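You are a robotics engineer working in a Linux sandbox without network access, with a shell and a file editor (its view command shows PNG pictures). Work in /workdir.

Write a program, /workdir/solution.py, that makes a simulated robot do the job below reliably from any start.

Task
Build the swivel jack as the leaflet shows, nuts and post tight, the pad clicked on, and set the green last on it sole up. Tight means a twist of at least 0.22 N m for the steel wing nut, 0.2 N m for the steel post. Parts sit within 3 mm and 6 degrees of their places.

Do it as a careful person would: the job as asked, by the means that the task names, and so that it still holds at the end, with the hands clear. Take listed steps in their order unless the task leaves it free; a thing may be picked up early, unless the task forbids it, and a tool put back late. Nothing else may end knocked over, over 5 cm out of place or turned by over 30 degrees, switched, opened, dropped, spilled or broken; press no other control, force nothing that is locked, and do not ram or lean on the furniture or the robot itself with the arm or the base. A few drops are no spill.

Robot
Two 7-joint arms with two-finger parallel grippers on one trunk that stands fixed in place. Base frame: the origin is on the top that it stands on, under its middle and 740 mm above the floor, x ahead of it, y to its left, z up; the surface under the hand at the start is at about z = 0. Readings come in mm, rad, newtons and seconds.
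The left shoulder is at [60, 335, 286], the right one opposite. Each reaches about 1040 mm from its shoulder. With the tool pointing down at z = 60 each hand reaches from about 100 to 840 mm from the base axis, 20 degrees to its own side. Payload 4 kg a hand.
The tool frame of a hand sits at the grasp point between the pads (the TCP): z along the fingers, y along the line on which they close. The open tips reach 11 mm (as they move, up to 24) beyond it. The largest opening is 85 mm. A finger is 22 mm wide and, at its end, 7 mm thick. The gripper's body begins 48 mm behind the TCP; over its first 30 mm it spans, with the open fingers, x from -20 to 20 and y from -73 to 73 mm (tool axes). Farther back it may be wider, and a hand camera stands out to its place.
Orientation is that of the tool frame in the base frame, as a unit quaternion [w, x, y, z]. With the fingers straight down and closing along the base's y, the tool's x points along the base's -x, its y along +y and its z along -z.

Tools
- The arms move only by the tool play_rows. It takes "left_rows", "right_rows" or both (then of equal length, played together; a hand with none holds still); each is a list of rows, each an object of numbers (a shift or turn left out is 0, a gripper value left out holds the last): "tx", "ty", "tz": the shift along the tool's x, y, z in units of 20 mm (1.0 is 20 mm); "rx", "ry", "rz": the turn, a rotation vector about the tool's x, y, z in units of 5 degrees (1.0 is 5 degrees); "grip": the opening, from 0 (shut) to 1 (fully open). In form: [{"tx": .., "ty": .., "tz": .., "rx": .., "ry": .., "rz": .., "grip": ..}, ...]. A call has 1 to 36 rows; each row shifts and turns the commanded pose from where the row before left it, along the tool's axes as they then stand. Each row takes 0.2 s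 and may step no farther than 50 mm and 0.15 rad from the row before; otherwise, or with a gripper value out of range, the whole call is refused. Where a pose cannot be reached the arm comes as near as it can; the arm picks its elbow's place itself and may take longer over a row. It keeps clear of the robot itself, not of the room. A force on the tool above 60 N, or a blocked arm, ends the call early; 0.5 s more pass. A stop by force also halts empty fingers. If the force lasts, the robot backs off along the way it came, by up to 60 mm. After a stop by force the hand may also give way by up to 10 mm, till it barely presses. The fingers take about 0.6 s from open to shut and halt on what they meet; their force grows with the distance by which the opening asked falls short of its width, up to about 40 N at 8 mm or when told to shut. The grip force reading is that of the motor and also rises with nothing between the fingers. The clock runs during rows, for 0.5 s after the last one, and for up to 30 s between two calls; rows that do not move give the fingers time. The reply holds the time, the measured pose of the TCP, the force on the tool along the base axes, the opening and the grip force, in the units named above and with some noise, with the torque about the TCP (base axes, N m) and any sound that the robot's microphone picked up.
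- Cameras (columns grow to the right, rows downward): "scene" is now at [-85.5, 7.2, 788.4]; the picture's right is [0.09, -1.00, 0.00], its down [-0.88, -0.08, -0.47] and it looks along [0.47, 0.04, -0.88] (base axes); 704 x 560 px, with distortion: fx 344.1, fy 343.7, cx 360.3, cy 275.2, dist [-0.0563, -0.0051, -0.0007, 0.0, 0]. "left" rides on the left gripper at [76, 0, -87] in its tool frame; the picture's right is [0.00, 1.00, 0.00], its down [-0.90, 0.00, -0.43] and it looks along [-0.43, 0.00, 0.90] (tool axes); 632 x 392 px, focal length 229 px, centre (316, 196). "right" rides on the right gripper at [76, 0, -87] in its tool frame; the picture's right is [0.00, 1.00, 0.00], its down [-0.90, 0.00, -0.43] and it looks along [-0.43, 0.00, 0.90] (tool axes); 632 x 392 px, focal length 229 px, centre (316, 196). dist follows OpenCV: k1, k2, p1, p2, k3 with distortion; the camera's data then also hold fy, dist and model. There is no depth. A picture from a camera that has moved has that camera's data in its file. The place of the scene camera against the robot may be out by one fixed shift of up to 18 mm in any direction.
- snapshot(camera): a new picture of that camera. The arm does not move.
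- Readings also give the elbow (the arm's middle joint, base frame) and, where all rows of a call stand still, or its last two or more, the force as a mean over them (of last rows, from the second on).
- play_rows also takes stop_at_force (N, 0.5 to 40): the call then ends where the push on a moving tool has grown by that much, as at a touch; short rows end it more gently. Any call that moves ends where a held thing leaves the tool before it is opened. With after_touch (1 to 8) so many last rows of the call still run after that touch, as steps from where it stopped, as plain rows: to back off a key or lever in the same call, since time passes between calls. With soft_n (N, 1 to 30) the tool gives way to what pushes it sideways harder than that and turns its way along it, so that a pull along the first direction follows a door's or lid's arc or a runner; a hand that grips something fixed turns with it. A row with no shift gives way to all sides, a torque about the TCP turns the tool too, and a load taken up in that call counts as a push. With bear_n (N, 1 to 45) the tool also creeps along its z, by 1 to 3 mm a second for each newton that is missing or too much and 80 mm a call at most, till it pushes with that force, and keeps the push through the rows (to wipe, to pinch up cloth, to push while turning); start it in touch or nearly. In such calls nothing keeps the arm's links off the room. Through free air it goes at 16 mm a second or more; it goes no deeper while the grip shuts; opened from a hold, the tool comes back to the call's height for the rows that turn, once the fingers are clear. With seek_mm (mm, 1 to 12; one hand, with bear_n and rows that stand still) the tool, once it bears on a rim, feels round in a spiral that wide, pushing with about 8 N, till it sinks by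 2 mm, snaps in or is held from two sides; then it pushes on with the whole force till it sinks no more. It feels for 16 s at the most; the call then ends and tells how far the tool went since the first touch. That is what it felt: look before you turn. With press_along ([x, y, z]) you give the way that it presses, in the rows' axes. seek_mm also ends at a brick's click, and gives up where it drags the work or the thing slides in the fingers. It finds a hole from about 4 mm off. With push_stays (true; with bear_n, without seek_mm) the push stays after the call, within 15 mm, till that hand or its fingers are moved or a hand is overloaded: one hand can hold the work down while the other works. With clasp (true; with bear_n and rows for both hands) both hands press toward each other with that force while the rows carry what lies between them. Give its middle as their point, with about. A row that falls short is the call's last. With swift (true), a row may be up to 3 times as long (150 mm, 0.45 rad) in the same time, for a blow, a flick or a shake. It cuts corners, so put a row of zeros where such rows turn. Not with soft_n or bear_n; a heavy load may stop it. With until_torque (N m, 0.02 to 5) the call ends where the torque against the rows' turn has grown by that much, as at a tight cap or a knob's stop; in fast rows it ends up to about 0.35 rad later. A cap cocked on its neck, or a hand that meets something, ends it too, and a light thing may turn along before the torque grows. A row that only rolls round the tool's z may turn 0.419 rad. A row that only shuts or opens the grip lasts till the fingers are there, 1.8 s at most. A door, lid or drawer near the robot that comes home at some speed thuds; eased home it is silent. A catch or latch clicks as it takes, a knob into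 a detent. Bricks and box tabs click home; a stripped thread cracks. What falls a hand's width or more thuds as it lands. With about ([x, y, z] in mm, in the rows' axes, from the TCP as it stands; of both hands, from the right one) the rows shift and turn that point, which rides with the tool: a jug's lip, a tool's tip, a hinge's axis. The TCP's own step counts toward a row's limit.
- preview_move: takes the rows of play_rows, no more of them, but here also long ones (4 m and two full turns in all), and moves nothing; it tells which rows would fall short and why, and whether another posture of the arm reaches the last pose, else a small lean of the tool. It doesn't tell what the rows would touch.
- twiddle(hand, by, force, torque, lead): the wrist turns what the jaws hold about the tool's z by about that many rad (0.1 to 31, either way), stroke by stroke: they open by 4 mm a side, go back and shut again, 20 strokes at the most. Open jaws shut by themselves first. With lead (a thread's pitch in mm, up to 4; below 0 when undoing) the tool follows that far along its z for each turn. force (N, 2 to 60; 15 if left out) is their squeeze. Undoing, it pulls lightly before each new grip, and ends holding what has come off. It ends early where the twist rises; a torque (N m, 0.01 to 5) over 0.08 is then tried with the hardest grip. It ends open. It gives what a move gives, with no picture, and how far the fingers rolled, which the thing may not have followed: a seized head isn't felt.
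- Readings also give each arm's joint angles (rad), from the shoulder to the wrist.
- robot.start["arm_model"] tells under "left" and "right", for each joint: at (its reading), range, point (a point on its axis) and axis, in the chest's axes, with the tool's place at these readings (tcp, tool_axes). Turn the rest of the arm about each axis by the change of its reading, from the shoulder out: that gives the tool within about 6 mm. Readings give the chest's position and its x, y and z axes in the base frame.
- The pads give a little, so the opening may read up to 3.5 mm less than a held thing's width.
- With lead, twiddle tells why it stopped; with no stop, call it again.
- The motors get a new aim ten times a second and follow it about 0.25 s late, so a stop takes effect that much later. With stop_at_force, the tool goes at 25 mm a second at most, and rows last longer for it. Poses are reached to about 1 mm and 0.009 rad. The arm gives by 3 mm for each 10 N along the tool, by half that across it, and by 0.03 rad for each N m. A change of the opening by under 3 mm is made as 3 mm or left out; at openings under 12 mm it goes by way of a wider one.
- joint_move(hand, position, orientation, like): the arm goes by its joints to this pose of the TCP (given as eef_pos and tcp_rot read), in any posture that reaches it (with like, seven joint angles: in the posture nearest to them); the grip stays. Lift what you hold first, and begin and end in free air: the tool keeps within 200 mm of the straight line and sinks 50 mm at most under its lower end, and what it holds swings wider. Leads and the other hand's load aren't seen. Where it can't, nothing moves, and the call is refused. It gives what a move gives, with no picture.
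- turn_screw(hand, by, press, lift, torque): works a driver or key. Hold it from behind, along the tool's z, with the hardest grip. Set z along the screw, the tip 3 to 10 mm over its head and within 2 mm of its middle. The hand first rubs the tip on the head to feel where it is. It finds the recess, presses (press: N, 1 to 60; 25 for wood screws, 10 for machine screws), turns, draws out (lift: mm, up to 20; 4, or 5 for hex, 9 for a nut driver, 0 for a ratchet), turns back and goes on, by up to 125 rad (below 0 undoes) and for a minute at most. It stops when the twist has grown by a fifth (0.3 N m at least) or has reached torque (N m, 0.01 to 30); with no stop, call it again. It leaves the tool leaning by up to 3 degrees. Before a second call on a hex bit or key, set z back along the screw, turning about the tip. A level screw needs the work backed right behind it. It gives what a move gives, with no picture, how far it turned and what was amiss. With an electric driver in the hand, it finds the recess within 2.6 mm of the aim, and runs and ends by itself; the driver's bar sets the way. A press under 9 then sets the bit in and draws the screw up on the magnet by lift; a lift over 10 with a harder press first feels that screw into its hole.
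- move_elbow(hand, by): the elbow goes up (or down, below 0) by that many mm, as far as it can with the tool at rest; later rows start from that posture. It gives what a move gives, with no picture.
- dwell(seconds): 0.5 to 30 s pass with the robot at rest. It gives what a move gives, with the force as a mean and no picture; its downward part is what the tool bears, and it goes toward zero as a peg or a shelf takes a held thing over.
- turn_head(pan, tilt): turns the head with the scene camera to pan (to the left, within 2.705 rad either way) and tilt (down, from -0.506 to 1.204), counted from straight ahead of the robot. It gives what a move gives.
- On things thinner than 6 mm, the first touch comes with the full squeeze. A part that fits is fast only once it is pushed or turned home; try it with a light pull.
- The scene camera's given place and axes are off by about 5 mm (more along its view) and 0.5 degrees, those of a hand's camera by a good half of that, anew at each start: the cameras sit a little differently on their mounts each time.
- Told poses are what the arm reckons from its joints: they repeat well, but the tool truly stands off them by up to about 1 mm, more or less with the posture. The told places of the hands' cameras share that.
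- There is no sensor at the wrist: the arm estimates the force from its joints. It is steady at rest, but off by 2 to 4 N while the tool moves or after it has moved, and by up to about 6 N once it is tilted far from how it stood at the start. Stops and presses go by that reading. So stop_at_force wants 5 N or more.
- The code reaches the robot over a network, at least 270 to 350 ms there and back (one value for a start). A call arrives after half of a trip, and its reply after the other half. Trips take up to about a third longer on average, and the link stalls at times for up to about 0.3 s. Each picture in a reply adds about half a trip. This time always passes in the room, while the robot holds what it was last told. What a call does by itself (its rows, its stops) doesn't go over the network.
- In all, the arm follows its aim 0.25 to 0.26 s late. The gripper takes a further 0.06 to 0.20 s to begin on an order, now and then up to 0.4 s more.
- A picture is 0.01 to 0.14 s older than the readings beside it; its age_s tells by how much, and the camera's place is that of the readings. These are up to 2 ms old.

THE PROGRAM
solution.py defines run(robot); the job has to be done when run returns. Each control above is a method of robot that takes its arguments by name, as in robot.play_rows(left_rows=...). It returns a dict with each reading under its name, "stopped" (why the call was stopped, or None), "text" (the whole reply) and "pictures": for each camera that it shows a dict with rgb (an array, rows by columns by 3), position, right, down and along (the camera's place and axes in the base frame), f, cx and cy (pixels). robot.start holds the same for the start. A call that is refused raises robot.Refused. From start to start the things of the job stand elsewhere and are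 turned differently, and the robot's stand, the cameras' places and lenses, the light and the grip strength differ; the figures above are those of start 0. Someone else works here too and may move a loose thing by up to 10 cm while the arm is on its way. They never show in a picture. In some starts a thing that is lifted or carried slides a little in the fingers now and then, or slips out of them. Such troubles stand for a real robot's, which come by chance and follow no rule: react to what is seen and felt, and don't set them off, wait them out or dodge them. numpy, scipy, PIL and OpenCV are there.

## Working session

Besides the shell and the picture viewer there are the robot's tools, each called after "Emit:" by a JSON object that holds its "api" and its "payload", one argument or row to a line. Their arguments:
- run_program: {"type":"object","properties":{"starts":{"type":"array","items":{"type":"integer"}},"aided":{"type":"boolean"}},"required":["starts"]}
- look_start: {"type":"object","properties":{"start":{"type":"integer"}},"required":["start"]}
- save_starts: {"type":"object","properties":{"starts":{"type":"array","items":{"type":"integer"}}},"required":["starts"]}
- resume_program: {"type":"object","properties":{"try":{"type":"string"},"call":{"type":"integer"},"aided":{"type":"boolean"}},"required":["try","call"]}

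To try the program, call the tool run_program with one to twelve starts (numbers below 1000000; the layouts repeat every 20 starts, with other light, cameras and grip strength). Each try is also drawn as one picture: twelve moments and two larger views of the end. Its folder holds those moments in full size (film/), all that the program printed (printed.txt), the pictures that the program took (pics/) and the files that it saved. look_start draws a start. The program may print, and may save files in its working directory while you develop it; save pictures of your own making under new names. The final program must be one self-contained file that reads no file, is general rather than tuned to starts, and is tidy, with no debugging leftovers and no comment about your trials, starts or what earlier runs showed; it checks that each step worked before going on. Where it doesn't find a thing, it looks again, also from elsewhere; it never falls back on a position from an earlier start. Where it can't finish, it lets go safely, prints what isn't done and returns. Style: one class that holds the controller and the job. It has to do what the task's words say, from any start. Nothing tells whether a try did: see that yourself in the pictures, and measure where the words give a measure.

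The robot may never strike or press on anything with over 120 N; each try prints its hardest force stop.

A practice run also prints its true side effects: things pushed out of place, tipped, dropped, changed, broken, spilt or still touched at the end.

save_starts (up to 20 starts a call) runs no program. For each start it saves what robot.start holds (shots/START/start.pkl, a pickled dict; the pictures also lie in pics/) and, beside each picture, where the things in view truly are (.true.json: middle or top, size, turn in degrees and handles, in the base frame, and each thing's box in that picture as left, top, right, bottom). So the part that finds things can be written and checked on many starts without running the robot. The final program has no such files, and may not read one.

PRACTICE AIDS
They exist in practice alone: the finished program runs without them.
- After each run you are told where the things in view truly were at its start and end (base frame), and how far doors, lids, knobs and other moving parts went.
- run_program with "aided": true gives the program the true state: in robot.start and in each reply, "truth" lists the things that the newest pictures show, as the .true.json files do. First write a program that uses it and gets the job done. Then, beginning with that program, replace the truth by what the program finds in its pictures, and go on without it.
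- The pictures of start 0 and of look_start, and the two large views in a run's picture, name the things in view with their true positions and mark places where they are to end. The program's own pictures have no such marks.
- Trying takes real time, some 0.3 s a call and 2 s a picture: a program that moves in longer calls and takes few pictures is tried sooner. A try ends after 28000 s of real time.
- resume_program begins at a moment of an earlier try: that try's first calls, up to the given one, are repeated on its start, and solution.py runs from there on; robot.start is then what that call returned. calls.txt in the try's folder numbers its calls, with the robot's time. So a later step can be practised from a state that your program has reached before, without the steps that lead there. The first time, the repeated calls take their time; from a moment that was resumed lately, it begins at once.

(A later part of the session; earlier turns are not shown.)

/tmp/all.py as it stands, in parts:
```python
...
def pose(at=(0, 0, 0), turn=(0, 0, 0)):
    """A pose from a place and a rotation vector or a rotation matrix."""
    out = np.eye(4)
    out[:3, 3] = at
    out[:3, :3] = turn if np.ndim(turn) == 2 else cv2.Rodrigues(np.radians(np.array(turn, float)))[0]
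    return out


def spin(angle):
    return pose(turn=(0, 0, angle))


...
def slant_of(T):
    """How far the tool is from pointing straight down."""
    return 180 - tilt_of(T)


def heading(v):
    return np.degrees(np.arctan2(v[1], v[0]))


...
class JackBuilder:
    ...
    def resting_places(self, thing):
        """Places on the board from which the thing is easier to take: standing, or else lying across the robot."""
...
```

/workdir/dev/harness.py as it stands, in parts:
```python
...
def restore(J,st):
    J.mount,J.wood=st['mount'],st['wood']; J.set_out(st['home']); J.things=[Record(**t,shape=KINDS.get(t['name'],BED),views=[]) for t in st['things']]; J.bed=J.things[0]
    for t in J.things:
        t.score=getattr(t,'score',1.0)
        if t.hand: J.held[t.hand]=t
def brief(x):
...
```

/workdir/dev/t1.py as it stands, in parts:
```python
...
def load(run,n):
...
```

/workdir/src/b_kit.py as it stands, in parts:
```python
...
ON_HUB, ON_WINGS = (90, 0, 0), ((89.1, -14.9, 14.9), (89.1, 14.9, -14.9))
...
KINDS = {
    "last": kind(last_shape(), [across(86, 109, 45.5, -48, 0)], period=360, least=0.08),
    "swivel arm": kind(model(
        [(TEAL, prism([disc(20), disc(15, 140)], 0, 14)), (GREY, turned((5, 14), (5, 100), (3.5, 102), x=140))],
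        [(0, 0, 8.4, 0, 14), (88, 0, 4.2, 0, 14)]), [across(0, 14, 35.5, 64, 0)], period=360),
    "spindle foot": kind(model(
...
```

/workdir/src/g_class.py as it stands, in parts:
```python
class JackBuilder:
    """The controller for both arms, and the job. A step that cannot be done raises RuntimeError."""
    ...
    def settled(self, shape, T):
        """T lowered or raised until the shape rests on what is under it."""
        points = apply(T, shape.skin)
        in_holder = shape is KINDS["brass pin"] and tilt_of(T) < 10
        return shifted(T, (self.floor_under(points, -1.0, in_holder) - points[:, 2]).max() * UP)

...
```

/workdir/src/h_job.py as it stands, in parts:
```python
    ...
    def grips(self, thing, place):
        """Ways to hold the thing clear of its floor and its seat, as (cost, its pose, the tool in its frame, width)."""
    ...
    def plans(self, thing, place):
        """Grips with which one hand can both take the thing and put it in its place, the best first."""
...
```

```bash
cd /workdir && cat dev/harness.py dev/fake.py dev/s_full.py dev/s_exp.py dev/mk.py dev/ed.py; cat dev/dw.py; cat dev/t9.py
```

```text
# ---- dev harness
import pickle, time, traceback, sys
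np.set_printoptions(suppress=True, precision=1, linewidth=220)
def rv(T): return np.r_[T[:3,3],np.degrees(Rotation.from_matrix(T[:3,:3]).as_rotvec())]
class Proxy:
    def __init__(s, robot, base=0):
        s.r=robot; s.pics=0; s.h='left'; s.start=robot.start; s.Refused=robot.Refused; s.n=base; s.rec=[s.strip(robot.start)]; s.f=open('log.txt','w'); s.t=robot.start.get('time_s',0); s.cpu=time.process_time()
    def strip(s,o): return {k:({c:{a:b for a,b in p.items() if a!='rgb'} for c,p in v.items()} if k=='pictures' else v) for k,v in o.items()}
    def log(s,*a): print(*a,file=s.f,flush=True)
    def __getattr__(s,name):
        def f(**kw):
            cpu=time.process_time()-s.cpu
            try: o=getattr(s.r,name)(**kw)
            except s.Refused as e: s.n+=1; s.log('REFUSED',name,e); s.rec.append(str(e)); raise
            s.rec.append(s.strip(o)); s.cpu=time.process_time()
            s.n+=1; s.rec[-1]['kw']=kw; s.rec[-1]['name']=name
            h=s.h=kw.get('hand') or ('left' if 'left_rows' in kw else 'right' if 'right_rows' in kw else s.h); opt={k:(len(v) if k.endswith('rows') else v) for k,v in kw.items() if k not in('position','orientation','like','press_along')}
            if h+'_eef_pos' in o:
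                s.t=o['time_s']; extra=[l for l in o['text'].split('\n') if not l.startswith(('left_','right_','left joints','right joints','time_s','chest','head','truth'))]
                s.log(f"#{s.n} t{s.t:.0f} c{cpu:.0f} {name if name!='play_rows' else ''} {' '.join(f'{k}={v}' for k,v in opt.items())} p{o[h+'_eef_pos']} F{o[h+'_wrist_force']} M{o[h+'_moment']} w{o[h+'_gripper_width']} g{o[h+'_grasp_force']} q{np.round(o[h+'_joint angles'],1).tolist()}",' '.join(extra).replace("the force on the tool changed by as much as was asked; the commanded pose now lies on the row's line, as far along as the tool got","FORCE")[:330])
            elif name=='snapshot': s.pics+=1; s.log(f'#{s.n} c{cpu:.0f} pic{s.pics}')
            elif 'every row is in' not in o['text']: s.log(f"#{s.n} c{cpu:.1f} {name} {opt}", o['text'][:200].replace('\n',' ') if name!='snapshot' and 'every row is in' not in o['text'] else '')
            return o
        return f
def state_of(J):
    def th(t): return {k:v for k,v in vars(t).items() if k not in('shape','views')}
    return dict(mount=J.mount,wood=J.wood,home=J.fixtures[-1][1],things=[th(t) for t in J.things])
def restore(J,st):
    J.mount,J.wood=st['mount'],st['wood']; J.set_out(st['home']); J.things=[Record(**t,shape=KINDS.get(t['name'],BED),views=[]) for t in st['things']]; J.bed=J.things[0]
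    for t in J.things:
        t.score=getattr(t,'score',1.0)
        if t.hand: J.held[t.hand]=t
def brief(x):
    if isinstance(x,np.ndarray) and x.shape==(4,4): return str(rv(x))
    if isinstance(x,Record):
        if hasattr(x,'name') and hasattr(x,'T'): return f"<{x.name} {rv(x.T)} s{getattr(x,'score',0):.2f}>"
        if hasattr(x,'grip'): return f"<plan {x.hand} c{x.cost:.1f} at{rv(x.at)[:3]} lean{tilt_of(x.grip@pose(turn=(0,180,0))):.0f} slant{tilt_of(x.at@pose(turn=(0,180,0))):.0f} open{x.opening}>"
        return '.'
    if isinstance(x,(float,np.floating)): return f'{x:.2f}'
    if isinstance(x,(list,tuple)): return '['+' '.join(map(brief,x[:4]))+']'
    return str(x)[:40]
def instrument(J,P):
    def wrap(name):
        g=getattr(J,name)
        def f(*a,**k):
            before={id(t):(t.T,getattr(t,'in_hand',None)) for t in J.things}; bed=J.bed.T if J.bed else None
            r=g(*a,**k); extra=''
            if name=='regard':
                t=J.held[a[0]]; o=before[id(t)][1]; extra=f"moved {t.in_hand[:3,3]-o[:3,3]} turn {o[:3,:3]@turn_between(o,t.in_hand)} sup {edge_support(t.shape,J.tool(a[0])@t.in_hand,[a[1]]):.2f}"
            if name=='refit': extra=' '.join(f"{t.name} {t.T[:3,3]-before[id(t)][0][:3,3]} yaw{yaw_between(before[id(t)][0],t.T):.2f} sup{edge_support(t.shape,t.T,[a[0]],J.obstacles(t)):.2f}" for t in [J.bed]+[p for p in a[1] if p is not J.bed])
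            if name=='confirm': extra=f"by {a[0].T[:3,3]-before[id(a[0])][0][:3,3]}"
            if name=='spot': extra=' '.join(brief(t) for t in J.things if id(t) not in before)
            if name!='spot' or extra: P.log('   ',name,' '.join(map(brief,a)) if name not in('refit','spot') else '','->',brief(r),extra)
            if name in STEPS: pickle.dump(state_of(J),open(f'state_{P.n}.pkl','wb')); P.log('=====',name,brief(a[0]) if a else '',f'done at call {P.n} t {P.t}')
            return r
        setattr(J,name,f)
    for name in TRACED+STEPS:
        if hasattr(J,name): wrap(name)
LAYOUTS={0: [444, 119, 295], 1: [482, 251, 311], 2: [369, 75, 325], 3: [442, 125, 253], 4: [433, 156, 294], 5: [407, 214, 299], 6: [364, 96, 340], 7: [438, 142, 349], 8: [413, 201, 346], 9: [458, -46, 360], 10: [470, 274, 328], 11: [468, 276, 257], 12: [411, 207, 313], 13: [422, 182, 284], 14: [404, 221, 332], 15: [449, 98, 317], 16: [460, -15, 361], 17: [456, 296, 343], 18: [443, 123, 280], 19: [435, 150, 355]}
def layout(P): return min(LAYOUTS,key=lambda n:np.abs(np.array(LAYOUTS[n])-P.start['left_eef_pos']).sum())
STEPS=['survey','fit_part','set_last']
TRACED=['spot','confirm','approach','take','regard','refit','aim','lower','slide_in','seated','untwist','hand_over','screw_on','click_home','put_down','set_down','holds_fast','tighten','shun']
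def run(robot):
    P=Proxy(robot,RESUME[0] if RESUME else 0); J=JackBuilder(P); instrument(J,P)
    try:
        if RESUME: restore(J,pickle.loads(RESUME[1]))
        script(J,P)
    except Exception:
        P.log(traceback.format_exc()); print(traceback.format_exc()[-300:])
    finally:
        pickle.dump(state_of(J),open(f'state_{P.n}.pkl','wb')); pickle.dump(P.rec,open('replies.pkl','wb')); P.log('end',P.n,'cpu',time.process_time())
import sys,os,pickle,glob
os.makedirs('/tmp/fk',exist_ok=True); os.chdir('/tmp/fk')
exec(compile(open('/workdir/solution.py').read(),'/workdir/solution.py','exec'))
class Fake:
    class Refused(Exception): pass
    def __init__(s,n):
        s.start=pickle.load(open(f'/workdir/shots/{n}/start.pkl','rb')); s.r={k:v for k,v in s.start.items() if k!='pictures'}; s.r['text']=''; s.r['stopped']=None
        s.T={h:pose(s.r[h+'_eef_pos'],Rotation.from_quat(np.roll(s.r[h+'_tcp_rot'],-1)).as_matrix()) for h in HANDS}
    def out(s):
        for h in HANDS: s.r[h+'_eef_pos']=s.T[h][:3,3].round(1).tolist(); s.r[h+'_tcp_rot']=np.roll(Rotation.from_matrix(s.T[h][:3,:3]).as_quat(),1).tolist()
        return dict(s.r)
    def play_rows(s,**k):
        for h in HANDS:
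            for r in k.get(h+'_rows',()):
                d=np.array([r.get(a,0) for a in ('tx','ty','tz','rx','ry','rz')]); assert np.linalg.norm(d[:3])<=2.5 and (np.linalg.norm(d[3:])<=1.718 or abs(d[5])<4.8 and np.abs(d[3:5]).max()<1e-3),d
                s.T[h]=s.T[h]@pose(d[:3]*20,d[3:]*5); s.r['time_s']+=.2
                if 'grip' in r: s.r[h+'_gripper_width']=r['grip']*85 or (JJ.held[h].width if JJ.held[h] else s.w)
        s.r['time_s']+=.85; o=s.out(); o['heard']='snap'
        if 'until_torque' in k: o['stopped']='torque'
        return o
    def preview_move(s,**k): return dict(text='every row is in reach')
    def snapshot(s,camera): return dict(pictures=s.start['pictures'],text='')
    def joint_move(s,hand,position,orientation,like): s.T[hand]=pose(position,Rotation.from_quat(np.roll(orientation,-1)).as_matrix()); return s.out()
    def __getattr__(s,n): return lambda **k: s.out()
fit=lambda shape,T,*a,**k:T
edge_support=lambda *a,**k:.5
def survey(J):
    global JJ; JJ=J; restore(J,pickle.load(open(STATE.replace('N',str(N)),'rb'))); print('missing',J.missing())
_loose=JackBuilder.loose
def loose(J,name,near=None):
    if not any(t.name==name and not t.built for t in J.things):
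        c=[t for t in TRUTH(N) if NAMES.get(t["name"])==name]; sh=KINDS[name]; print("adding",name)
        p=c[0]["centre"] if c else (330,-200,0); J.things.append(Record(name=name,shape=sh,T=J.settled(sh,pose(p,LYING if c and c[0]["tilt"]>80 else (0,0,0))@pose(-sh.middle)),score=.3,hand=None,built=False,views=[]))
    return _loose(J,name,near)
JackBuilder.loose=loose
import json
exec([l for l in open("/workdir/dev/dw.py") if l.startswith("NAMES")][0])
TRUTH=lambda n:[x for f in glob.glob(f"/workdir/shots/{n}/pics/*.true.json") for x in json.load(open(f))["things"]]
JackBuilder.survey=survey; JackBuilder.review=lambda *a:None
_take=JackBuilder.take
def take(J,t,p): J.robot.r.w=p.width; r=_take(J,t,p); J.robot.r.w=57; return r
JackBuilder.take=take
STATE=sys.argv[1]
JackBuilder.holds_fast=lambda *a:True
for n in map(int,sys.argv[2:]): N=n; print('layout',n); run(Fake(n)); os.system(f'cp log.txt log{n}.txt; grep -E "FAILED|Error|^end|untwist|shun|put_down|take.*False" log.txt')
def script(J,P): J.build()
def script(J,P):
    n=layout(P); P.log('layout',n)
    if n==5:
      for h,side in (('left',1),('right',-1)):
        U=shifted(pointing_down(180+33*side),(420,480*side,330)); J.travel(h,U); S=twisted(U,0,spin(33*side)[:3,0]*50*side,U[:3,3]); J.glide(h,S)
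        S2=twisted(S,0,UP*-100*side,S[:3,3]); J.glide(h,S2); J.glide(h,upright(S2)); J.untwist(h); J.travel(h,U)
    J.survey(); B=J.bed
    def step(f,*a,**k):
        try: return f(*a,**k)
        except RuntimeError as e: P.log('FAILED',e)
    def M(h,txt): J.call('dwell',seconds=.5); P.log('   TORQUE',txt,J.reading[h+'_moment'][2],J.reading['right_moment'][2])
    def tighten(h):
        t=J.held[h]; M(h,'stop'); J.set_opening(h,t.width+8); M(h,'open'); J.follow(h,rolled(J.aimed[h],-180)); J.set_opening(h,0)
        if t.name=='post' or n==2:
            J.call('twiddle',hand=h,by=1.2,force=30,torque=0.35,lead=1.25); M(h,'after twiddle'); return True
        J.follow(h,rolled(J.aimed[h],60,2),until_torque=0.35); M(h,'stop2'); J.set_opening(h,t.width+8); M(h,'open')
        if n==6:
            J.set_opening(h,0)
            for i in range(8): J.follow(h,rolled(J.aimed[h],6,3)); M(h,'more')
            J.set_opening(h,t.width+8); M(h,'open')
        return True
    J.tighten=tighten
    scr=dict(slant=1,sweep=240,fix=J.screw_on)
    def foot(): return J.fit_part("spindle foot",J.place_on(B,SPINDLE,0,10,26,keyed=180))
    def block(): return step(J.fit_part,"index block",J.place_on(B,INDEX,0,10,12,keyed=180))
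    def arm(F):
        step(J.fit_part,"bearing ring",J.place_on(F,0,0,28,39)); return J.fit_part("swivel arm",J.place_on(F,0,0,36,31,keyed=360))
    def last(F): step(J.set_last,J.place_on(F,0,0,86,30,pose((-LAST_HOLE,0,LAST_HEIGHT),(180,0,0)),keyed=360))
    if n in (0,1,2,6):
        F=foot(); y=53*(-1)**n; step(J.fit_part,"washer",J.place_on(B,SPINDLE,y,20,16,drop=3)); step(J.fit_part,"wing nut",J.place_on(B,SPINDLE,y,24,12,**scr))
    if n==8:
        block(); F=foot(); A=arm(F); step(J.fit_part,"collar",J.place_on(F,0,0,50,17)); step(J.fit_part,"index pin",J.place_on(A,88,0,20,30))
    if n in (3,5):
        J.holds_fast=lambda h:True
        F=foot(); Q=J.fit_part("post",J.place_on(F,0,0,58,9,**scr)); Q=J.fit_part("brass pin",J.place_on(Q,0,0,74,12)); last(Q)
    if n==4:
        block(); F=foot(); A=arm(F)
        for name,z in (("sleeve",50),("spacer",108),("spacer",118),("saddle",128)): S=J.fit_part(name,J.place_on(A,140,0,z,138-z))
        J.click_home(J.fit_part("pad",J.place_on(S,0,0,144,6)))
"""mk.py [script.py [run call]] : builds solution.py; 'final' builds it without the harness"""
import sys,glob
src=''.join(open(f).read() for f in sorted(glob.glob('/workdir/src/[a-k]_*.py')))
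if sys.argv[1:]==['final']: out=src+open('/workdir/src/z_run.py').read()
else:
    out=src+open('/workdir/dev/harness.py').read()
    out+=open(sys.argv[1]).read() if len(sys.argv)>1 else 'def script(J,P): J.build()\n'
    out+='RESUME=%r\n'%(None if len(sys.argv)<3 else (int(sys.argv[3]),open(f'/workdir/runs/{sys.argv[2]}/state_{sys.argv[3]}.pkl','rb').read()),)
open('/workdir/solution.py','w').write(out); compile(out,'s','exec')
def sub(f,a,b,n=1):
    f='/workdir/'+f; s=open(f).read(); assert s.count(a)>=1,(f,a); assert n!=1 or s.count(a)==1,(f,a,s.count(a)); open(f,'w').write(s.replace(a,b))
def span(f,a,b,new):
    f='/workdir/'+f; s=open(f).read(); i=s.index(a); j=s.index(b,i) if b else len(s); open(f,'w').write(s[:i]+new+s[j:])
A,K,C,D,E,G,H,I,B=('src/'+n+'.py' for n in 'a_geo b_kit c_vis d_find e_arm g_class h_job i_put k_build'.split())
import sys,glob,json,pickle,time;sys.path.append('/workdir/dev')
import os; os.chdir('/workdir')
_s=''.join(open(_f).read() for _f in sorted(glob.glob('/workdir/src/[a-k]_*.py'))); open('/tmp/all.py','w').write(_s); exec(compile(_s,'/tmp/all.py','exec'))
import cam
np.set_printoptions(suppress=True,precision=2,linewidth=200)
def mkview(p):
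    c=cam.load(p); R=np.column_stack([c['right'],c['down'],c['along']]); R=Rotation.from_matrix(R).as_matrix()
    v=Record(name=p,rgb=c['rgb'],T=pose(c['position'],R),f=c['f'],centre=np.array([c['cx']-.5,c['cy']-.5])); v.told=v.T.copy()
    v.tones=cv2.GaussianBlur(np.sqrt(c['rgb'].astype('f4')/255),(0,0),.6)
    free=np.ones(c['rgb'].shape[:2],np.uint8)
    cv2.fillPoly(free,[np.array([[0,392],[0,380],[85,302],[150,285],[212,225],[250,225],[250,270],[228,310],[228,345],[405,345],[405,310],[385,270],[385,225],[430,225],[490,285],[550,300],[632,370],[632,392]])],0)
    v.free=free>0
    return v
def views(run,cam_): return [mkview(f[:-4]) for f in sorted(glob.glob(f'runs/{run}/pics/*_{cam_}.png'))]
def asc(v): return dict(position=v.T[:3,3],right=v.T[:3,0],down=v.T[:3,1],along=v.T[:3,2],f=v.f,cx=v.centre[0]+.5,cy=v.centre[1]+.5,rgb=v.rgb)
def overlay(v,items,size=300,others=(),pad=1.25,text=None):
    shape,T=items[0]; px,_=project(v,apply(T,shape.corners)); c=(px.min(0)+px.max(0))/2; S=size/(min(700,np.ptp(px,axis=0).max()*pad)+6)
    M=np.array([[S,0,size/2-S*c[0]],[0,S,size/2-S*c[1]]]); im=cv2.warpAffine(v.rgb[:,:,::-1],M,(size,size),flags=cv2.INTER_CUBIC)
    for shape,T in items:
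        for p in project(v,apply(T,shape.points[visible_edges(shape,T,v,others)]))[0]:
            q=(p*S+M[:,2]); cv2.circle(im,tuple((q*16).astype(int)),12,(255,0,255),-1,cv2.LINE_AA,4)
    cv2.putText(im,text or getattr(v,'name','').split('/')[-1],(2,10),0,.35,(0,255,255),1)
    return im
def sheet(ims,cols,out='view/a.png'):
    h=max(i.shape[0] for i in ims); w=max(i.shape[1] for i in ims); M=np.zeros((-(-len(ims)//cols)*h,cols*w,3),'u1')
    for k,i in enumerate(ims): M[k//cols*h:k//cols*h+i.shape[0],k%cols*w:k%cols*w+i.shape[1]]=i
    cv2.imwrite(out,M)
def rv(T): return np.r_[T[:3,3],np.degrees(Rotation.from_matrix(T[:3,:3]).as_rotvec())]
def truth(n):
    T={}
    for f in glob.glob(f'shots/{n%20}/pics/*.true.json'):
        for x in json.load(open(f))['things']: T[(x['name'],tuple(x['centre']))]=x
    return list(T.values())
def truebed(n):
    p=[t for t in truth(n) if t['name']=='brass last pin'][0]['centre']; return pose((p[0]-186.9,p[1]+189.9,12),(0,0,-90))
def near(V,P,n,dmax=300):
    out=[(np.linalg.norm(v.T[:3,3]-P),i) for i,v in enumerate(V) if unhidden(v,P+box((-12,12),(-12,12),(0,)),()).all()]
    return [V[i] for d,i in sorted(out)[:n] if d<dmax]
exec(open('/workdir/dev/harness.py').read())
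NAMES={'spindle foot':'spindle foot','steel washer':'washer','index block':'index block','brass bearing ring':'bearing ring','swivel arm':'swivel arm','black collar':'collar','brass last pin':'brass pin','red index pin':'index pin','long toe sleeve':'sleeve','yellow spacer':'spacer','toe saddle':'saddle','green last':'last','steel wing nut':'wing nut','steel post':'post','rubber toe pad':'pad'}
def rdir(run): return glob.glob(f'/workdir/runs/{run}*')[0] if '_start' not in run else '/workdir/runs/'+run
def replay(run,call=None):
    """controller in the saved state at or before `call`, and all views of the run by call number"""
    d=rdir(run); R=pickle.load(open(d+'/replies.pkl','rb')); J=JackBuilder(Record(start=R[0]))
    ns=sorted(int(f.split('_')[-1][:-4]) for f in glob.glob(d+'/state_*.pkl')); base=ns[-1]-len(R)+1
    n=ns[0] if call is None else max([k for k in ns if k<=call] or ns[:1]); restore(J,pickle.load(open(f'{d}/state_{n}.pkl','rb')))
    snaps=[i for i,r in enumerate(R) if isinstance(r,dict) and i and r.get('name','snapshot' if r.get('pictures') else '')=='snapshot']
    files=sorted(glob.glob(d+'/pics/*.png'))[-len(snaps):] if snaps else []; V={}
    for i,r in enumerate(R):
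        if isinstance(r,dict) and 'left_eef_pos' in r: J.reading=r
        if i in snaps:
            f=files[snaps.index(i)]; h=f.split('_')[-1][:-4]; c=dict(r['pictures'][h]); c['rgb']=cam.load(f[:-4])['rgb']; v=J.view_of(h,c); v.rgb=c['rgb']; v.name=f'#{i+base} {h}'; v.hand=h; v.tool=J.tool(h) if h in HANDS else None; v.reading=J.reading; V[i+base]=v
    return J,V
def compare(J,n):
    out=[]
    for t in truth(n):
        if t['name'] not in NAMES: continue
        c=[(np.linalg.norm(apply(x.T,x.shape.middle)-t['centre']),x) for x in J.things if x.name==NAMES[t['name']]]
        if not c: out.append(f"{t['name']} MISSING {t['centre']}"); continue
        d,x=min(c,key=lambda a:a[0]); tl=tilt_of(x.T)
        if d>2.5 or abs(tl-t['tilt'])>5 or x.score<.25: out.append(f"{x.name} d{d:.1f} tilt {tl:.0f}/{t['tilt']} s{x.score:.2f}")
    return out
__name__='x'
exec(open('/workdir/dev/t4.py').read()); exec(open('dev/harness.py').read())
st=pickle.load(open('shots/0/start.pkl','rb')); J=JackBuilder(Record(start=st)); restore(J,pickle.load(open('runs/010_start0/state_61.pkl','rb')))
J.things=[t for t in J.things if t.built]
rng=np.random.default_rng(1)
for name,rest in (('wing nut',(90,0,0)),('index pin',LYING),('sleeve',LYING)):
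    sh=KINDS[name]; res=[]; t0=time.time()
    for k in range(16):
        while 1:
            p=rng.uniform((30,-390,0),(530,0,0)); T=J.settled(sh,pose(p)@spin(rng.uniform(0,360))@pose(turn=rest)@pose(-sh.middle))
            if clearance(sh,shifted(T,UP*2),J.obstacles(),3)>1.5: break
        th=Record(name=name,shape=sh,T=T,hand=None,built=False); J.things.append(th)
        places=J.resting_places(th)
        if name!='wing nut': places[0]=J.place_on(J.bed,INDEX,0,20,30) if name=='index pin' else J.place_on(J.bed,70,0,50,88)
        print(name,p[:2].round(),round(heading(T[:3,2])),len(list(J.grips(th,places[0]))),[brief(next(J.plans(th,pl),None)) for pl in places]); J.things.pop()
    print(time.time()-t0)
```

View /workdir/start0/pics/000_scene.png

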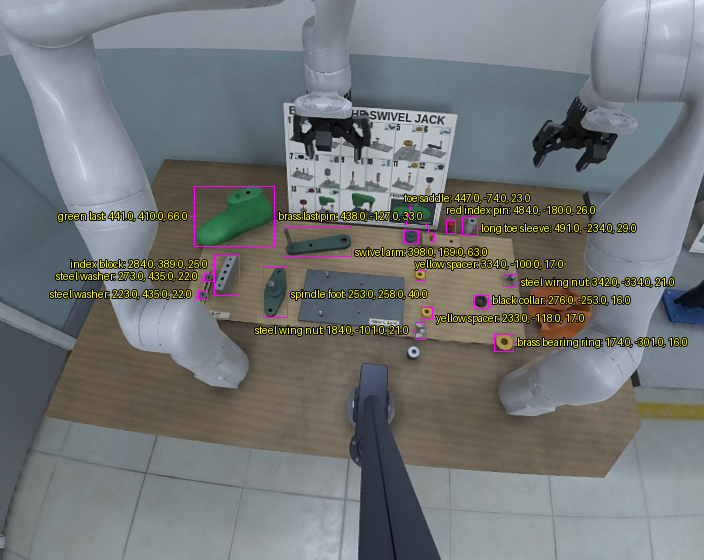

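```bash
cd /workdir && diff <(sed -n '/def grips/,/def shun/p' /tmp/src_012/h_job.py) <(sed -n '/def grips/,/def shun/p' src/h_job.py) | head -80; grep -n '"wing nut"' -A6 /tmp/src_012/b_kit.py | head -20; ls runs; grep -n "wing nut" runs/01[12]*/log.txt | cut -c1-260 | head -50
```

```text
2c2
<         """Ways to hold the thing clear of its floor, as (cost, its pose, the tool in its frame, width)."""
---
>         """Ways to hold the thing clear of its floor and its seat, as (cost, its pose, the tool in its frame, width)."""
4,94c4,27
<         for T, (x, low, high, width, facing), yaw, lean, offset in product(
<                 self.aliases(thing), shape.grips, range(0, 360, 180 if shape.period else 15), place.leans, (0, 5, -5)):
<             lying, middle = tilt_of(T) > 60, (low + high) / 2
<             tip, depth = finger_tip(width), 15 if lying else min(15, (high - low) / 2 + 6)
<             grip = pose((x, 0, middle)) @ pointing_down(facing + yaw, lean) @ pose((offset, 0, depth - tip))
<             slant, later = (tilt_of(where @ grip @ pose(turn=UPSIDE_DOWN)) for where in (T, seat))
<             if slant > 57 or offset and (lying or not lean):
<                 continue
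<             tips = box((-11, 11), np.outer((-1, 1), (width / 2, width / 2 + 15)).ravel(), (tip,))
<             if lying:  # the fingers' lowest corner goes under the middle of the line
<                 corner = apply(grip, tips[apply(T @ grip, tips)[:, 2].argmin()])
<                 grip = shifted(grip, (middle - corner[2]) * min(1, slant / 30) * UP)
<             grip = shifted(grip, max(0, 1.2 - place.drop - apply(grip, tips)[:, 2].min()) * UP * (abs(lean) < 55))
<             tips = apply(T @ grip, tips)
<             way = unit(T[2, :3] - T[2, :3] @ grip[:3, 1] * grip[:3, 1])
<             lift = (self.floor_under(tips, 1) + shape.floor_gap - tips[:, 2]).max()
<             grip = shifted(grip, way * max(0, lift) / (T[2, :3] @ way))
<             line = apply(inverse(grip), np.linspace((x, 0, low), (x, 0, high), 21))
<             held = ((np.abs(line[:, 0]) < 10) & (line[:, 2] < tip)).mean() * (high - low)
<             if held > 2.2:
<                 askew = abs((T @ grip)[2, 1]) * lying
<                 yield (later / 30) ** 2 + (slant / 40) ** 2 + 5 / held + abs(offset) / 25 + 6 * askew, T, grip, width
< 
<     def fits_at(self, hand, T, opening, others, rises=(0, 12, 30, 55)):
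<         """Whether the open hand comes down to T without touching anything."""
<         return all(clearance(hand_shape(opening), shifted(T, rise * UP), others, 3) > 0.6 for rise in rises)
< 
<     def landing(self, hand, thing, place, grip, width, start):
<         """The best of the place's seats for this grip, as (cost, the thing's pose there), or None."""
<         options, others = [], self.obstacles(thing)
<         for seat, yaw in product(place.seats(), range(0, 360, place.keyed or 15)):
<             seat = pose(seat[:3, 3], (spin(yaw) @ seat)[:3, :3])
<             T = shifted(seat @ grip, place.drop * UP)
<             cost = strain_at(hand, T, shifted(T, (place.entry + 40) * UP)) + abs(self.unwound(hand, start, T)) / 200
<             options.append((cost + place.dislike(hand, T), seat, T))
<         for cost, seat, T in sorted(options, key=lambda option: option[0]):
<             if cost < 4 and self.fits_at(hand, T, width + 7, others) and clearance(
<                     thing.shape, shifted(seat, (place.entry + 2) * UP), others, 3) > -1:
<                 return cost, seat
<         return None
< 
<     def plans(self, thing, place):
<         """Grips with which one hand can both take the thing and put it in its place, the best first."""
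<         options, others, landings, ready = [], self.obstacles(thing), {}, []
<         for (cost, T, grip, width), hand in product(self.grips(thing, place), HANDS):
<             at = T @ grip
<             cost += abs(self.unwound(hand, self.tool(hand), at)) / 200 + gap(self.tool(hand), at)[0] / 500
<             options.append((cost + overwound(hand, at), hand, T, grip, width))
<         for cost, hand, T, grip, width in sorted(options, key=lambda option: option[0]):
<             while ready and ready[0].cost < cost + 0.3:
<                 yield ready.pop(0)
<             at = T @ grip
<             cost += strain_at(hand, at, shifted(at, 60 * UP))
<             key = hand, *grip[2].round(2), round(heading(grip[:3, 1])) * bool(place.keyed)
<             if cost == np.inf or landings.get(key, True) is None:
<                 continue
<             spare = next((spare for spare in (18, 11, 6) if self.fits_at(
<                 hand, at, min(width + spare, FULLY_OPEN), [*others, (thing.shape, T)])), None)
<             if spare is not None and self.fits_at(hand, at, width + 2, others, (1.5 - thing.shape.floor_gap,)):
<                 landings[key] = self.landing(hand, thing, place, grip, width, at)
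<                 if landings[key] is not None:
<                     ready.append(Record(cost=cost + landings[key][0] + (18 - spare) / 10, hand=hand, at=at, grip=grip,
<                                         width=width, opening=width + spare, seat=landings[key][1]))
<                     ready.sort(key=lambda plan: plan.cost)
<         yield from ready
< 
<     # ------------------------------------------------------------ picking up and putting in
< 
<     def hover(self, hand, T, least):
<         """T raised by at least that much, and until the hand is well clear of everything."""
<         poses = [shifted(T, rise * UP) for rise in least + np.arange(0, 121, 10)]
<         return next((T for T in poses if self.room(hand, T, 13) > 12), poses[-1])
< 
<     def approach(self, thing, place):
<         """Brings a hand over the thing and measures it from there. Returns the plan, or None if there is none."""
81:    "wing nut": kind(model(
82-        [(GREY, turned((8.5, 0), (7.5, 10)))]
83-        + [(GREY, [(sign * x, y, z) for x, z in WING for y in (-1.75, 1.75)]) for sign in (-1, 1)],
84-        [(0, 0, 3.8, 0, 10)], step=1.5), [(0, 13, 21, 38, 90)], ((90, 0, 0), UPRIGHT), period=180, floor_gap=0.0),
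85-    "washer": tube(GREY, 11, 4.3, 4),
86-}
87:PAIRS = ("spacer", "wing nut", "washer")
88-
89-# What surrounds the bed, in the bed's own frame. Parts can rest on the first three.
90-BOARD = model([(WOOD, box((-419, 419), (-82.5, 226), (-12, 0)))], step=50)
91-RACK = model([(WOOD, box((-380, -364), (-46, 45), (0, 8)))], step=50)
92-HOLDER = model([(WOOD, box((168, 268), (169, 205), (0, 18)))], step=50)
93-LEAFLET = model([(GREY, [(x, y + back, z) for x in (-225, 228) for y, z in ((234, -12), (379, 240))
002_start1
003_start0
004_start0
005_start0
006_start0
007_start0
008_start0
009_start1
009_start11
009_start2
009_start3
009_start4
009_start5
009_start7
009_start8
010_start0
011_start0
012_start0
012_start1
012_start3
012_start4
012_start5
012_start8
runs/012_start0/log.txt:24:    spot  -> None <last [437.4 417.9  12.1  -0.   -0.  120.1] s0.10> <swivel arm [415.9 104.5  12.    0.   -0.  105.4] s0.46> <spindle foot [253.6 257.9  12.1  -0.   -0.   90. ] s0.45> <saddle [447.6 -74.4  12.1   0.    0.   -2.9] s0
runs/012_start0/log.txt:77:    approach <wing nut [ 350.9 -340.7   20.7   48.   -95.2  -95.2] s0.46> . -> None 
runs/012_start0/log.txt:80:    confirm <wing nut [ 352.  -338.3   20.7   51.3  -91.8  -91.8] s0.32> . -> True by [1.1 2.5 0. ]
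runs/012_start0/log.txt:81:    approach <wing nut [ 352.  -338.3   20.7   51.3  -91.8  -91.8] s0.32> . -> <plan left c4.4 at[ 327.3 -323.1   34.4] lean36 slant54 open56> 
runs/012_start0/log.txt:86:    take <wing nut [ 352.  -338.3   20.7   51.3  -91.8  -91.8] s0.32> <plan left c4.4 at[ 327.3 -323.1   34.4] lean36 slant54 open56> -> False 
runs/012_start0/log.txt:87:    approach <wing nut [ 183.8 -111.9   20.7    1.9  126.4  126.4] s0.41> . -> None 
runs/012_start0/log.txt:92:    confirm <wing nut [ 183.8 -111.9   20.7    1.9  126.4  126.4] s0.41> . -> False by [0. 0. 0.]
runs/012_start0/log.txt:93:    spot  -> None <wing nut [ 513.1 -587.3    8.6    5.9 -124.5 -124.5] s0.25>
runs/012_start0/log.txt:94:    approach <wing nut [ 183.8 -111.9   20.7    1.9  126.4  126.4] s0.41> . -> None 
runs/012_start0/log.txt:95:    approach <wing nut [ 352.  -338.3   20.7   51.3  -91.8  -91.8] s0.32> . -> None 
runs/012_start0/log.txt:99:    confirm <wing nut [ 352.  -338.3   20.7   51.3  -91.8  -91.8] s0.32> . -> False by [0. 0. 0.]
runs/012_start0/log.txt:100:    spot  -> None <wing nut [ 366.1 -333.5   20.7   49.4  -93.8  -93.8] s0.20>
runs/012_start0/log.txt:101:    approach <wing nut [ 352.  -338.3   20.7   51.3  -91.8  -91.8] s0.32> . -> None 
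runs/012_start0/log.txt:102:    approach <wing nut [ 513.1 -587.3    8.6    5.9 -124.5 -124.5] s0.25> . -> None 
runs/012_start0/log.txt:106:    confirm <wing nut [ 513.1 -587.3    8.6    5.9 -124.5 -124.5] s0.25> . -> False by [0. 0. 0.]
runs/012_start0/log.txt:107:    approach <wing nut [ 513.1 -587.3    8.6    5.9 -124.5 -124.5] s0.25> . -> None 
runs/012_start0/log.txt:108:    approach <wing nut [ 366.1 -333.5   20.7   49.4  -93.8  -93.8] s0.20> . -> None 
runs/012_start0/log.txt:112:    confirm <wing nut [ 366.  -333.6   22.3   29.2 -101.7  -81.1] s0.25> . -> True by [-0.1 -0.1  1.6]
runs/012_start0/log.txt:113:    approach <wing nut [ 366.  -333.6   22.3   29.2 -101.7  -81.1] s0.25> . -> <plan left c4.8 at[ 345.3 -317.1   35.1] lean43 slant51 open56> 
runs/012_start0/log.txt:117:    take <wing nut [ 366.  -333.6   22.3   29.2 -101.7  -81.1] s0.25> <plan left c4.8 at[ 345.3 -317.1   35.1] lean43 slant51 open56> -> True 
runs/012_start0/log.txt:129:    confirm <wing nut [384.6   3.1  12.4  -0.1   0.2 150. ] s0.25> . -> False by [0. 0. 0.]
runs/012_start0/log.txt:130:    spot  -> None <wing nut [385.4   5.4  12.1   0.   -0.   -7.1] s0.30>
runs/012_start0/log.txt:131:    approach <wing nut [384.6   3.1  12.4  -0.1   0.2 150. ] s0.25> . -> None 
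runs/012_start0/log.txt:135:    confirm <wing nut [385.6   5.2  12.1   0.   -0.   -7.5] s0.30> . -> True by [ 0.2 -0.2 -0. ]
runs/012_start0/log.txt:136:    approach <wing nut [385.6   5.2  12.1   0.   -0.   -7.5] s0.30> . -> <plan left c1.5 at[385.6   5.2  41.9] lean0 slant0 open56> 
runs/012_start0/log.txt:140:    take <wing nut [385.6   5.2  12.1   0.   -0.   -7.5] s0.30> <plan left c1.5 at[385.6   5.2  41.9] lean0 slant0 open56> -> True 
runs/012_start0/log.txt:166:    confirm <wing nut [385.4   4.7  12.1   0.   -0.   -7.8] s0.28> . -> True by [-0.2 -0.1 -0.6]
runs/012_start0/log.txt:167:    approach <wing nut [385.4   4.7  12.1   0.   -0.   -7.8] s0.28> . -> <plan left c1.5 at[385.4   4.7  41.9] lean0 slant0 open56> 
runs/012_start0/log.txt:171:    take <wing nut [385.4   4.7  12.1   0.   -0.   -7.8] s0.28> <plan left c1.5 at[385.4   4.7  41.9] lean0 slant0 open56> -> True 
runs/012_start0/log.txt:197:    confirm <wing nut [385.1   4.   12.1   0.   -0.   -6.4] s0.29> . -> True by [ 0.1 -0.1 -0.6]
runs/012_start0/log.txt:198:    approach <wing nut [385.1   4.   12.1   0.   -0.   -6.4] s0.29> . -> <plan left c1.5 at[385.1   4.   41.9] lean0 slant0 open56> 
runs/012_start0/log.txt:202:    take <wing nut [385.1   4.   12.1   0.   -0.   -6.4] s0.29> <plan left c1.5 at[385.1   4.   41.9] lean0 slant0 open56> -> True 
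runs/012_start0/log.txt:228:    confirm <wing nut [385.2   4.1  12.1   0.   -0.   -7.2] s0.26> . -> True by [-0.3  0.4 -0.6]
runs/012_start0/log.txt:229:    approach <wing nut [385.2   4.1  12.1   0.   -0.   -7.2] s0.26> . -> <plan left c1.5 at[385.2   4.1  41.9] lean0 slant0 open56> 
runs/012_start0/log.txt:233:    take <wing nut [385.2   4.1  12.1   0.   -0.   -7.2] s0.26> <plan left c1.5 at[385.2   4.1  41.9] lean0 slant0 open56> -> True 
runs/012_start0/log.txt:255:FAILED the wing nut could not be put in its place
runs/012_start1/log.txt:24:    spot  -> None <last [470.1 517.2  12.    0.   -0.  -12.3] s0.31> <swivel arm [419.5 147.6  10.9  -0.3   0.2  92.5] s0.40> <spindle foot [253.2 408.9  12.   -0.   -0.   89.8] s0.39> <saddle [416.1 -81.9  12.1   0.   -0.   -3. ] s0
runs/012_start1/log.txt:84:    approach <wing nut [309.6   9.1  22.7  93.1  -0.    0. ] s0.33> . -> None 
runs/012_start1/log.txt:91:    confirm <wing nut [309.6   9.1  22.7  93.1  -0.    0. ] s0.33> . -> False by [0. 0. 0.]
runs/012_start1/log.txt:92:    approach <wing nut [309.6   9.1  22.7  93.1  -0.    0. ] s0.33> . -> None 
runs/012_start1/log.txt:93:    approach <wing nut [ 283.3 -157.4   20.6   87.2   26.    26. ] s0.22> . -> None 
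runs/012_start1/log.txt:94:    approach <wing nut [ 283.3 -157.4   20.6   87.2   26.    26. ] s0.22> . -> None 
runs/012_start1/log.txt:98:    confirm <wing nut [ 281.8 -160.1   19.    86.9    9.6   32.6] s0.21> . -> True by [-1.5 -2.6 -1.6]
runs/012_start1/log.txt:99:    approach <wing nut [ 281.8 -160.1   19.    86.9    9.6   32.6] s0.21> . -> <plan left c0.8 at[ 289.8 -176.1   35.6] lean90 slant4 open56> 
runs/012_start1/log.txt:103:    take <wing nut [ 281.8 -160.1   19.    86.9    9.6   32.6] s0.21> <plan left c0.8 at[ 289.8 -176.1   35.6] lean90 slant4 open56> -> True 
runs/012_start1/log.txt:112:    approach <wing nut [350.9  11.   20.8  87.6  23.4  23.4] s0.21> . -> None 
runs/012_start1/log.txt:115:    confirm <wing nut [350.9  11.   20.8  87.6  23.4  23.4] s0.21> . -> False by [0. 0. 0.]
runs/012_start1/log.txt:116:    spot  -> None <brass pin [437.3  13.3  35.1 -61.1  74.2  61.1] s0.43> <sleeve [-121.9  140.9   11.1  -51.9   78.7   51.9] s0.25> <wing nut [348.2   5.8  20.6  83.2  40.5  40.5] s0.16> <wing nut [412.2  59.8  20.6  72.2 -64.6 -64
runs/012_start1/log.txt:117:    approach <wing nut [350.9  11.   20.8  87.6  23.4  23.4] s0.21> . -> None 
runs/012_start1/log.txt:118:    approach <wing nut [412.2  59.8  20.6  72.2 -64.6 -64.6] s0.16> . -> None 
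```

```bash
cd /workdir && cat > dev/t20.py <<'EOF'
exec(open('/workdir/dev/dw.py').read())
st=pickle.load(open('shots/0/start.pkl','rb')); J=JackBuilder(Record(start=st)); restore(J,pickle.load(open('/tmp/state0.pkl','rb')))
J.things=[t for t in J.things if t.built]
sh=KINDS['wing nut']
for p,hd in (((351,-43),-60),((351,-43),90),((351,-43),-90),((351,-200),0),((351,-200),180),((351,-200),-90),((351,-200),90)):
  for rest in (ON_HUB,ON_WINGS[0]):
    T=pose(turn=rest); T=J.settled(sh,pose((*p,0))@spin(hd-heading(T[:3,2]))@T@pose(-sh.middle))
    th=Record(name='wing nut',shape=sh,T=T,hand=None,built=False,score=1); J.things.append(th)
    pl=J.resting_places(th)[0]
    g=list(J.grips(th,pl))
    print(p,hd,len(g),[(round(c,1),round(slant_of(T@gr)),round((T@gr)[2,3],1)) for c,T,gr,w in g],brief(next(J.plans(th,pl),None))); J.things.pop()
EOF
python3 dev/t20.py
```

```text
(351, -43) -60 6 [(np.float64(4.0), 54, np.float64(34.3)), (np.float64(4.1), 47, np.float64(35.6)), (np.float64(4.5), 40, np.float64(36.5)), (np.float64(4.0), 54, np.float64(34.3)), (np.float64(4.1), 47, np.float64(35.6)), (np.float64(4.5), 40, np.float64(36.5))] <plan right c6.6 at[359.2 -57.1  35.6] lean43 slant47 open56>
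(351, -43) -60 6 [(np.float64(4.0), 54, np.float64(34.3)), (np.float64(4.1), 47, np.float64(35.6)), (np.float64(4.5), 40, np.float64(36.5)), (np.float64(4.0), 54, np.float64(34.3)), (np.float64(4.1), 47, np.float64(35.6)), (np.float64(4.5), 40, np.float64(36.5))] <plan right c6.6 at[359.2 -57.1  35.6] lean43 slant47 open56>
(351, -43) 90 0 [] None
(351, -43) 90 0 [] None
(351, -43) -90 0 [] None
(351, -43) -90 0 [] None
(351, -200) 0 6 [(np.float64(4.0), 54, np.float64(34.3)), (np.float64(4.1), 47, np.float64(35.6)), (np.float64(4.5), 40, np.float64(36.5)), (np.float64(4.0), 54, np.float64(34.3)), (np.float64(4.1), 47, np.float64(35.6)), (np.float64(4.5), 40, np.float64(36.5))] <plan right c6.1 at[ 365.7 -200.    36.5] lean50 slant40 open56>
(351, -200) 0 6 [(np.float64(4.0), 54, np.float64(34.3)), (np.float64(4.1), 47, np.float64(35.6)), (np.float64(4.5), 40, np.float64(36.5)), (np.float64(4.0), 54, np.float64(34.3)), (np.float64(4.1), 47, np.float64(35.6)), (np.float64(4.5), 40, np.float64(36.5))] <plan right c6.1 at[ 365.7 -200.    36.5] lean50 slant40 open56>
(351, -200) 180 6 [(np.float64(4.0), 54, np.float64(34.3)), (np.float64(4.1), 47, np.float64(35.6)), (np.float64(4.5), 40, np.float64(36.5)), (np.float64(4.0), 54, np.float64(34.3)), (np.float64(4.1), 47, np.float64(35.6)), (np.float64(4.5), 40, np.float64(36.5))] <plan left c5.5 at[ 336.3 -200.    36.5] lean50 slant40 open56>
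(351, -200) 180 6 [(np.float64(4.0), 54, np.float64(34.3)), (np.float64(4.1), 47, np.float64(35.6)), (np.float64(4.5), 40, np.float64(36.5)), (np.float64(4.0), 54, np.float64(34.3)), (np.float64(4.1), 47, np.float64(35.6)), (np.float64(4.5), 40, np.float64(36.5))] <plan left c5.5 at[ 336.3 -200.    36.5] lean50 slant40 open56>
(351, -200) -90 6 [(np.float64(4.0), 54, np.float64(34.3)), (np.float64(4.1), 47, np.float64(35.6)), (np.float64(4.5), 40, np.float64(36.5)), (np.float64(4.0), 54, np.float64(34.3)), (np.float64(4.1), 47, np.float64(35.6)), (np.float64(4.5), 40, np.float64(36.5))] <plan right c5.8 at[ 351.  -214.7   36.5] lean50 slant40 open56>
(351, -200) -90 6 [(np.float64(4.0), 54, np.float64(34.3)), (np.float64(4.1), 47, np.float64(35.6)), (np.float64(4.5), 40, np.float64(36.5)), (np.float64(4.0), 54, np.float64(34.3)), (np.float64(4.1), 47, np.float64(35.6)), (np.float64(4.5), 40, np.float64(36.5))] <plan right c5.8 at[ 351.  -214.7   36.5] lean50 slant40 open56>
(351, -200) 90 6 [(np.float64(4.0), 54, np.float64(34.3)), (np.float64(4.1), 47, np.float64(35.6)), (np.float64(4.5), 40, np.float64(36.5)), (np.float64(4.0), 54, np.float64(34.3)), (np.float64(4.1), 47, np.float64(35.6)), (np.float64(4.5), 40, np.float64(36.5))] <plan left c5.2 at[ 351.  -180.9   34.3] lean36 slant54 open56>
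(351, -200) 90 6 [(np.float64(4.0), 54, np.float64(34.3)), (np.float64(4.1), 47, np.float64(35.6)), (np.float64(4.5), 40, np.float64(36.5)), (np.float64(4.0), 54, np.float64(34.3)), (np.float64(4.1), 47, np.float64(35.6)), (np.float64(4.5), 40, np.float64(36.5))] <plan left c5.2 at[ 351.  -180.9   34.3] lean36 slant54 open56>
```

```bash
cd /workdir && cat dev/t19.py; tail -45 /tmp/fk/log2.txt | cut -c1-230
```

```text
exec(open('/workdir/dev/dw.py').read())
st=pickle.load(open('shots/3/start.pkl','rb')); J=JackBuilder(Record(start=st)); restore(J,pickle.load(open('/tmp/state0.pkl','rb')))
J.aimed['right']=pose((251.4,132.8,114.9),(0,180,0)); J.tool=lambda h:J.aimed[h]; J.aimed['left']=parked('left')
at=pose((129.2,-88.1,25.9),(0,-180,0)); g=J.hover('right',at,65); print(rv(g),J.room('right',g,21),winding('right',g),winding('right',J.aimed['right']),strain_at('right',J.aimed['right']))
for h,d in ((0,0),(200,0),(200,130)):
    print([(round(strain_at('right',T),1),round(J.room('right',T,21))) for T in course('right',J.aimed['right'],g,h,d)])
#356 t508 c0  left_rows=17 p[400.0, 560.0, 290.0] F[0.0, 0.0, 0.0] M[0.0, 0.0, 0.0] w85.0 g0.1 q[0.4, 0.2, -0.3, 1.5, 0.1, 1.4, 2.4] 
    hand_over <plan left c10.1 at[458.2 423.5 116.1] lean12 slant12 open63.5> . -> [ 300.9  116.9  207.   127.3 -127.3   -0. ] 
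    aim right . [ 300.9  116.9  207.   127.3 -127.3   -0. ] -> None 
    shun right [300.9 156.9 193.  127.3 127.3  -0. ] -> None 
    aim right . [ 300.9  116.9  207.   127.3 -127.3   -0. ] -> None 
    shun right [300.9 156.9 193.  127.3 127.3  -0. ] -> None 
    aim right . [ 300.9  116.9  207.   127.3 -127.3   -0. ] -> None 
    shun right [300.9 156.9 193.  127.3 127.3  -0. ] -> None 
#357 t517 c1  right_rows=36 stop_at_force=7 p[415.0, 271.4, 59.5] F[0.0, 0.0, 0.0] M[0.0, 0.0, 0.0] w57 g0.0 q[-0.7, 0.6, -1.4, 1.5, 0.5, 1.6, 2.5] 
#358 t518 c0  right_rows=5 stop_at_force=7 p[415.0, 271.4, 40.0] F[0.0, 0.0, 0.0] M[0.0, 0.0, 0.0] w57 g0.0 q[-0.7, 0.6, -1.4, 1.5, 0.5, 1.6, 2.5] 
#359 t519 c0  right_rows=1 p[415.0, 271.4, 40.0] F[0.0, 0.0, 0.0] M[0.0, 0.0, 0.0] w66.0 g0.0 q[-0.7, 0.6, -1.4, 1.5, 0.5, 1.6, 2.5] 
#360 t521 c0  right_rows=3 p[415.0, 271.4, 100.0] F[0.0, 0.0, 0.0] M[0.0, 0.0, 0.0] w66.0 g0.0 q[-0.7, 0.6, -1.4, 1.5, 0.5, 1.6, 2.5] 
    put_down right -> None 
    approach <last [ 375.   257.4   40.    -0.  -127.3 -127.3] s0.23> . -> None 
Traceback (most recent call last):
  File "/workdir/solution.py", line 1621, in run
    script(J,P)
    ~~~~~~^^^^^
  File "/workdir/solution.py", line 1626, in script
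    def script(J,P): J.build()
                     ~~~~~~~^^
  File "/workdir/solution.py", line 1553, in build
    self.set_last(self.place_on(pin, 0, 0, 86, 30, pose((-LAST_HOLE, 0, LAST_HEIGHT), (180, 0, 0)), keyed=360))
    ~~~~~~~~~~~~~^^^^^^^^^^^^^^^^^^^^^^^^^^^^^^^^^^^^^^^^^^^^^^^^^^^^^^^^^^^^^^^^^^^^^^^^^^^^^^^^^^^^^^^^^^^^^^
  File "/workdir/solution.py", line 1601, in f
    r=g(*a,**k); extra=''
  File "/workdir/solution.py", line 1525, in set_last
    thing, plan = self.fetch("last", self.meeting_place(), near)
                  ~~~~~~~~~~^^^^^^^^^^^^^^^^^^^^^^^^^^^^^^^^^^^^
  File "/workdir/solution.py", line 1461, in fetch
    plan, target = self.approach(thing, spare), spare
                   ~~~~~~~~~~~~~^^^^^^^^^^^^^^
  File "/workdir/solution.py", line 1601, in f
    r=g(*a,**k); extra=''
  File "/workdir/solution.py", line 1197, in approach
    plan = next(self.plans(thing, place), None)
  File "/workdir/solution.py", line 1157, in plans
    for (cost, T, grip, width), hand in product(self.grips(thing, place), HANDS):
                                        ~~~~~~~^^^^^^^^^^^^^^^^^^^^^^^^^^^^^^^^^
  File "/workdir/solution.py", line 1102, in grips
    shape, seat = thing.shape, place.seats()[0]
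                               ~~~~~~~~~~~~~^^^
IndexError: list index out of range

end 360 cpu 20.744909111
```

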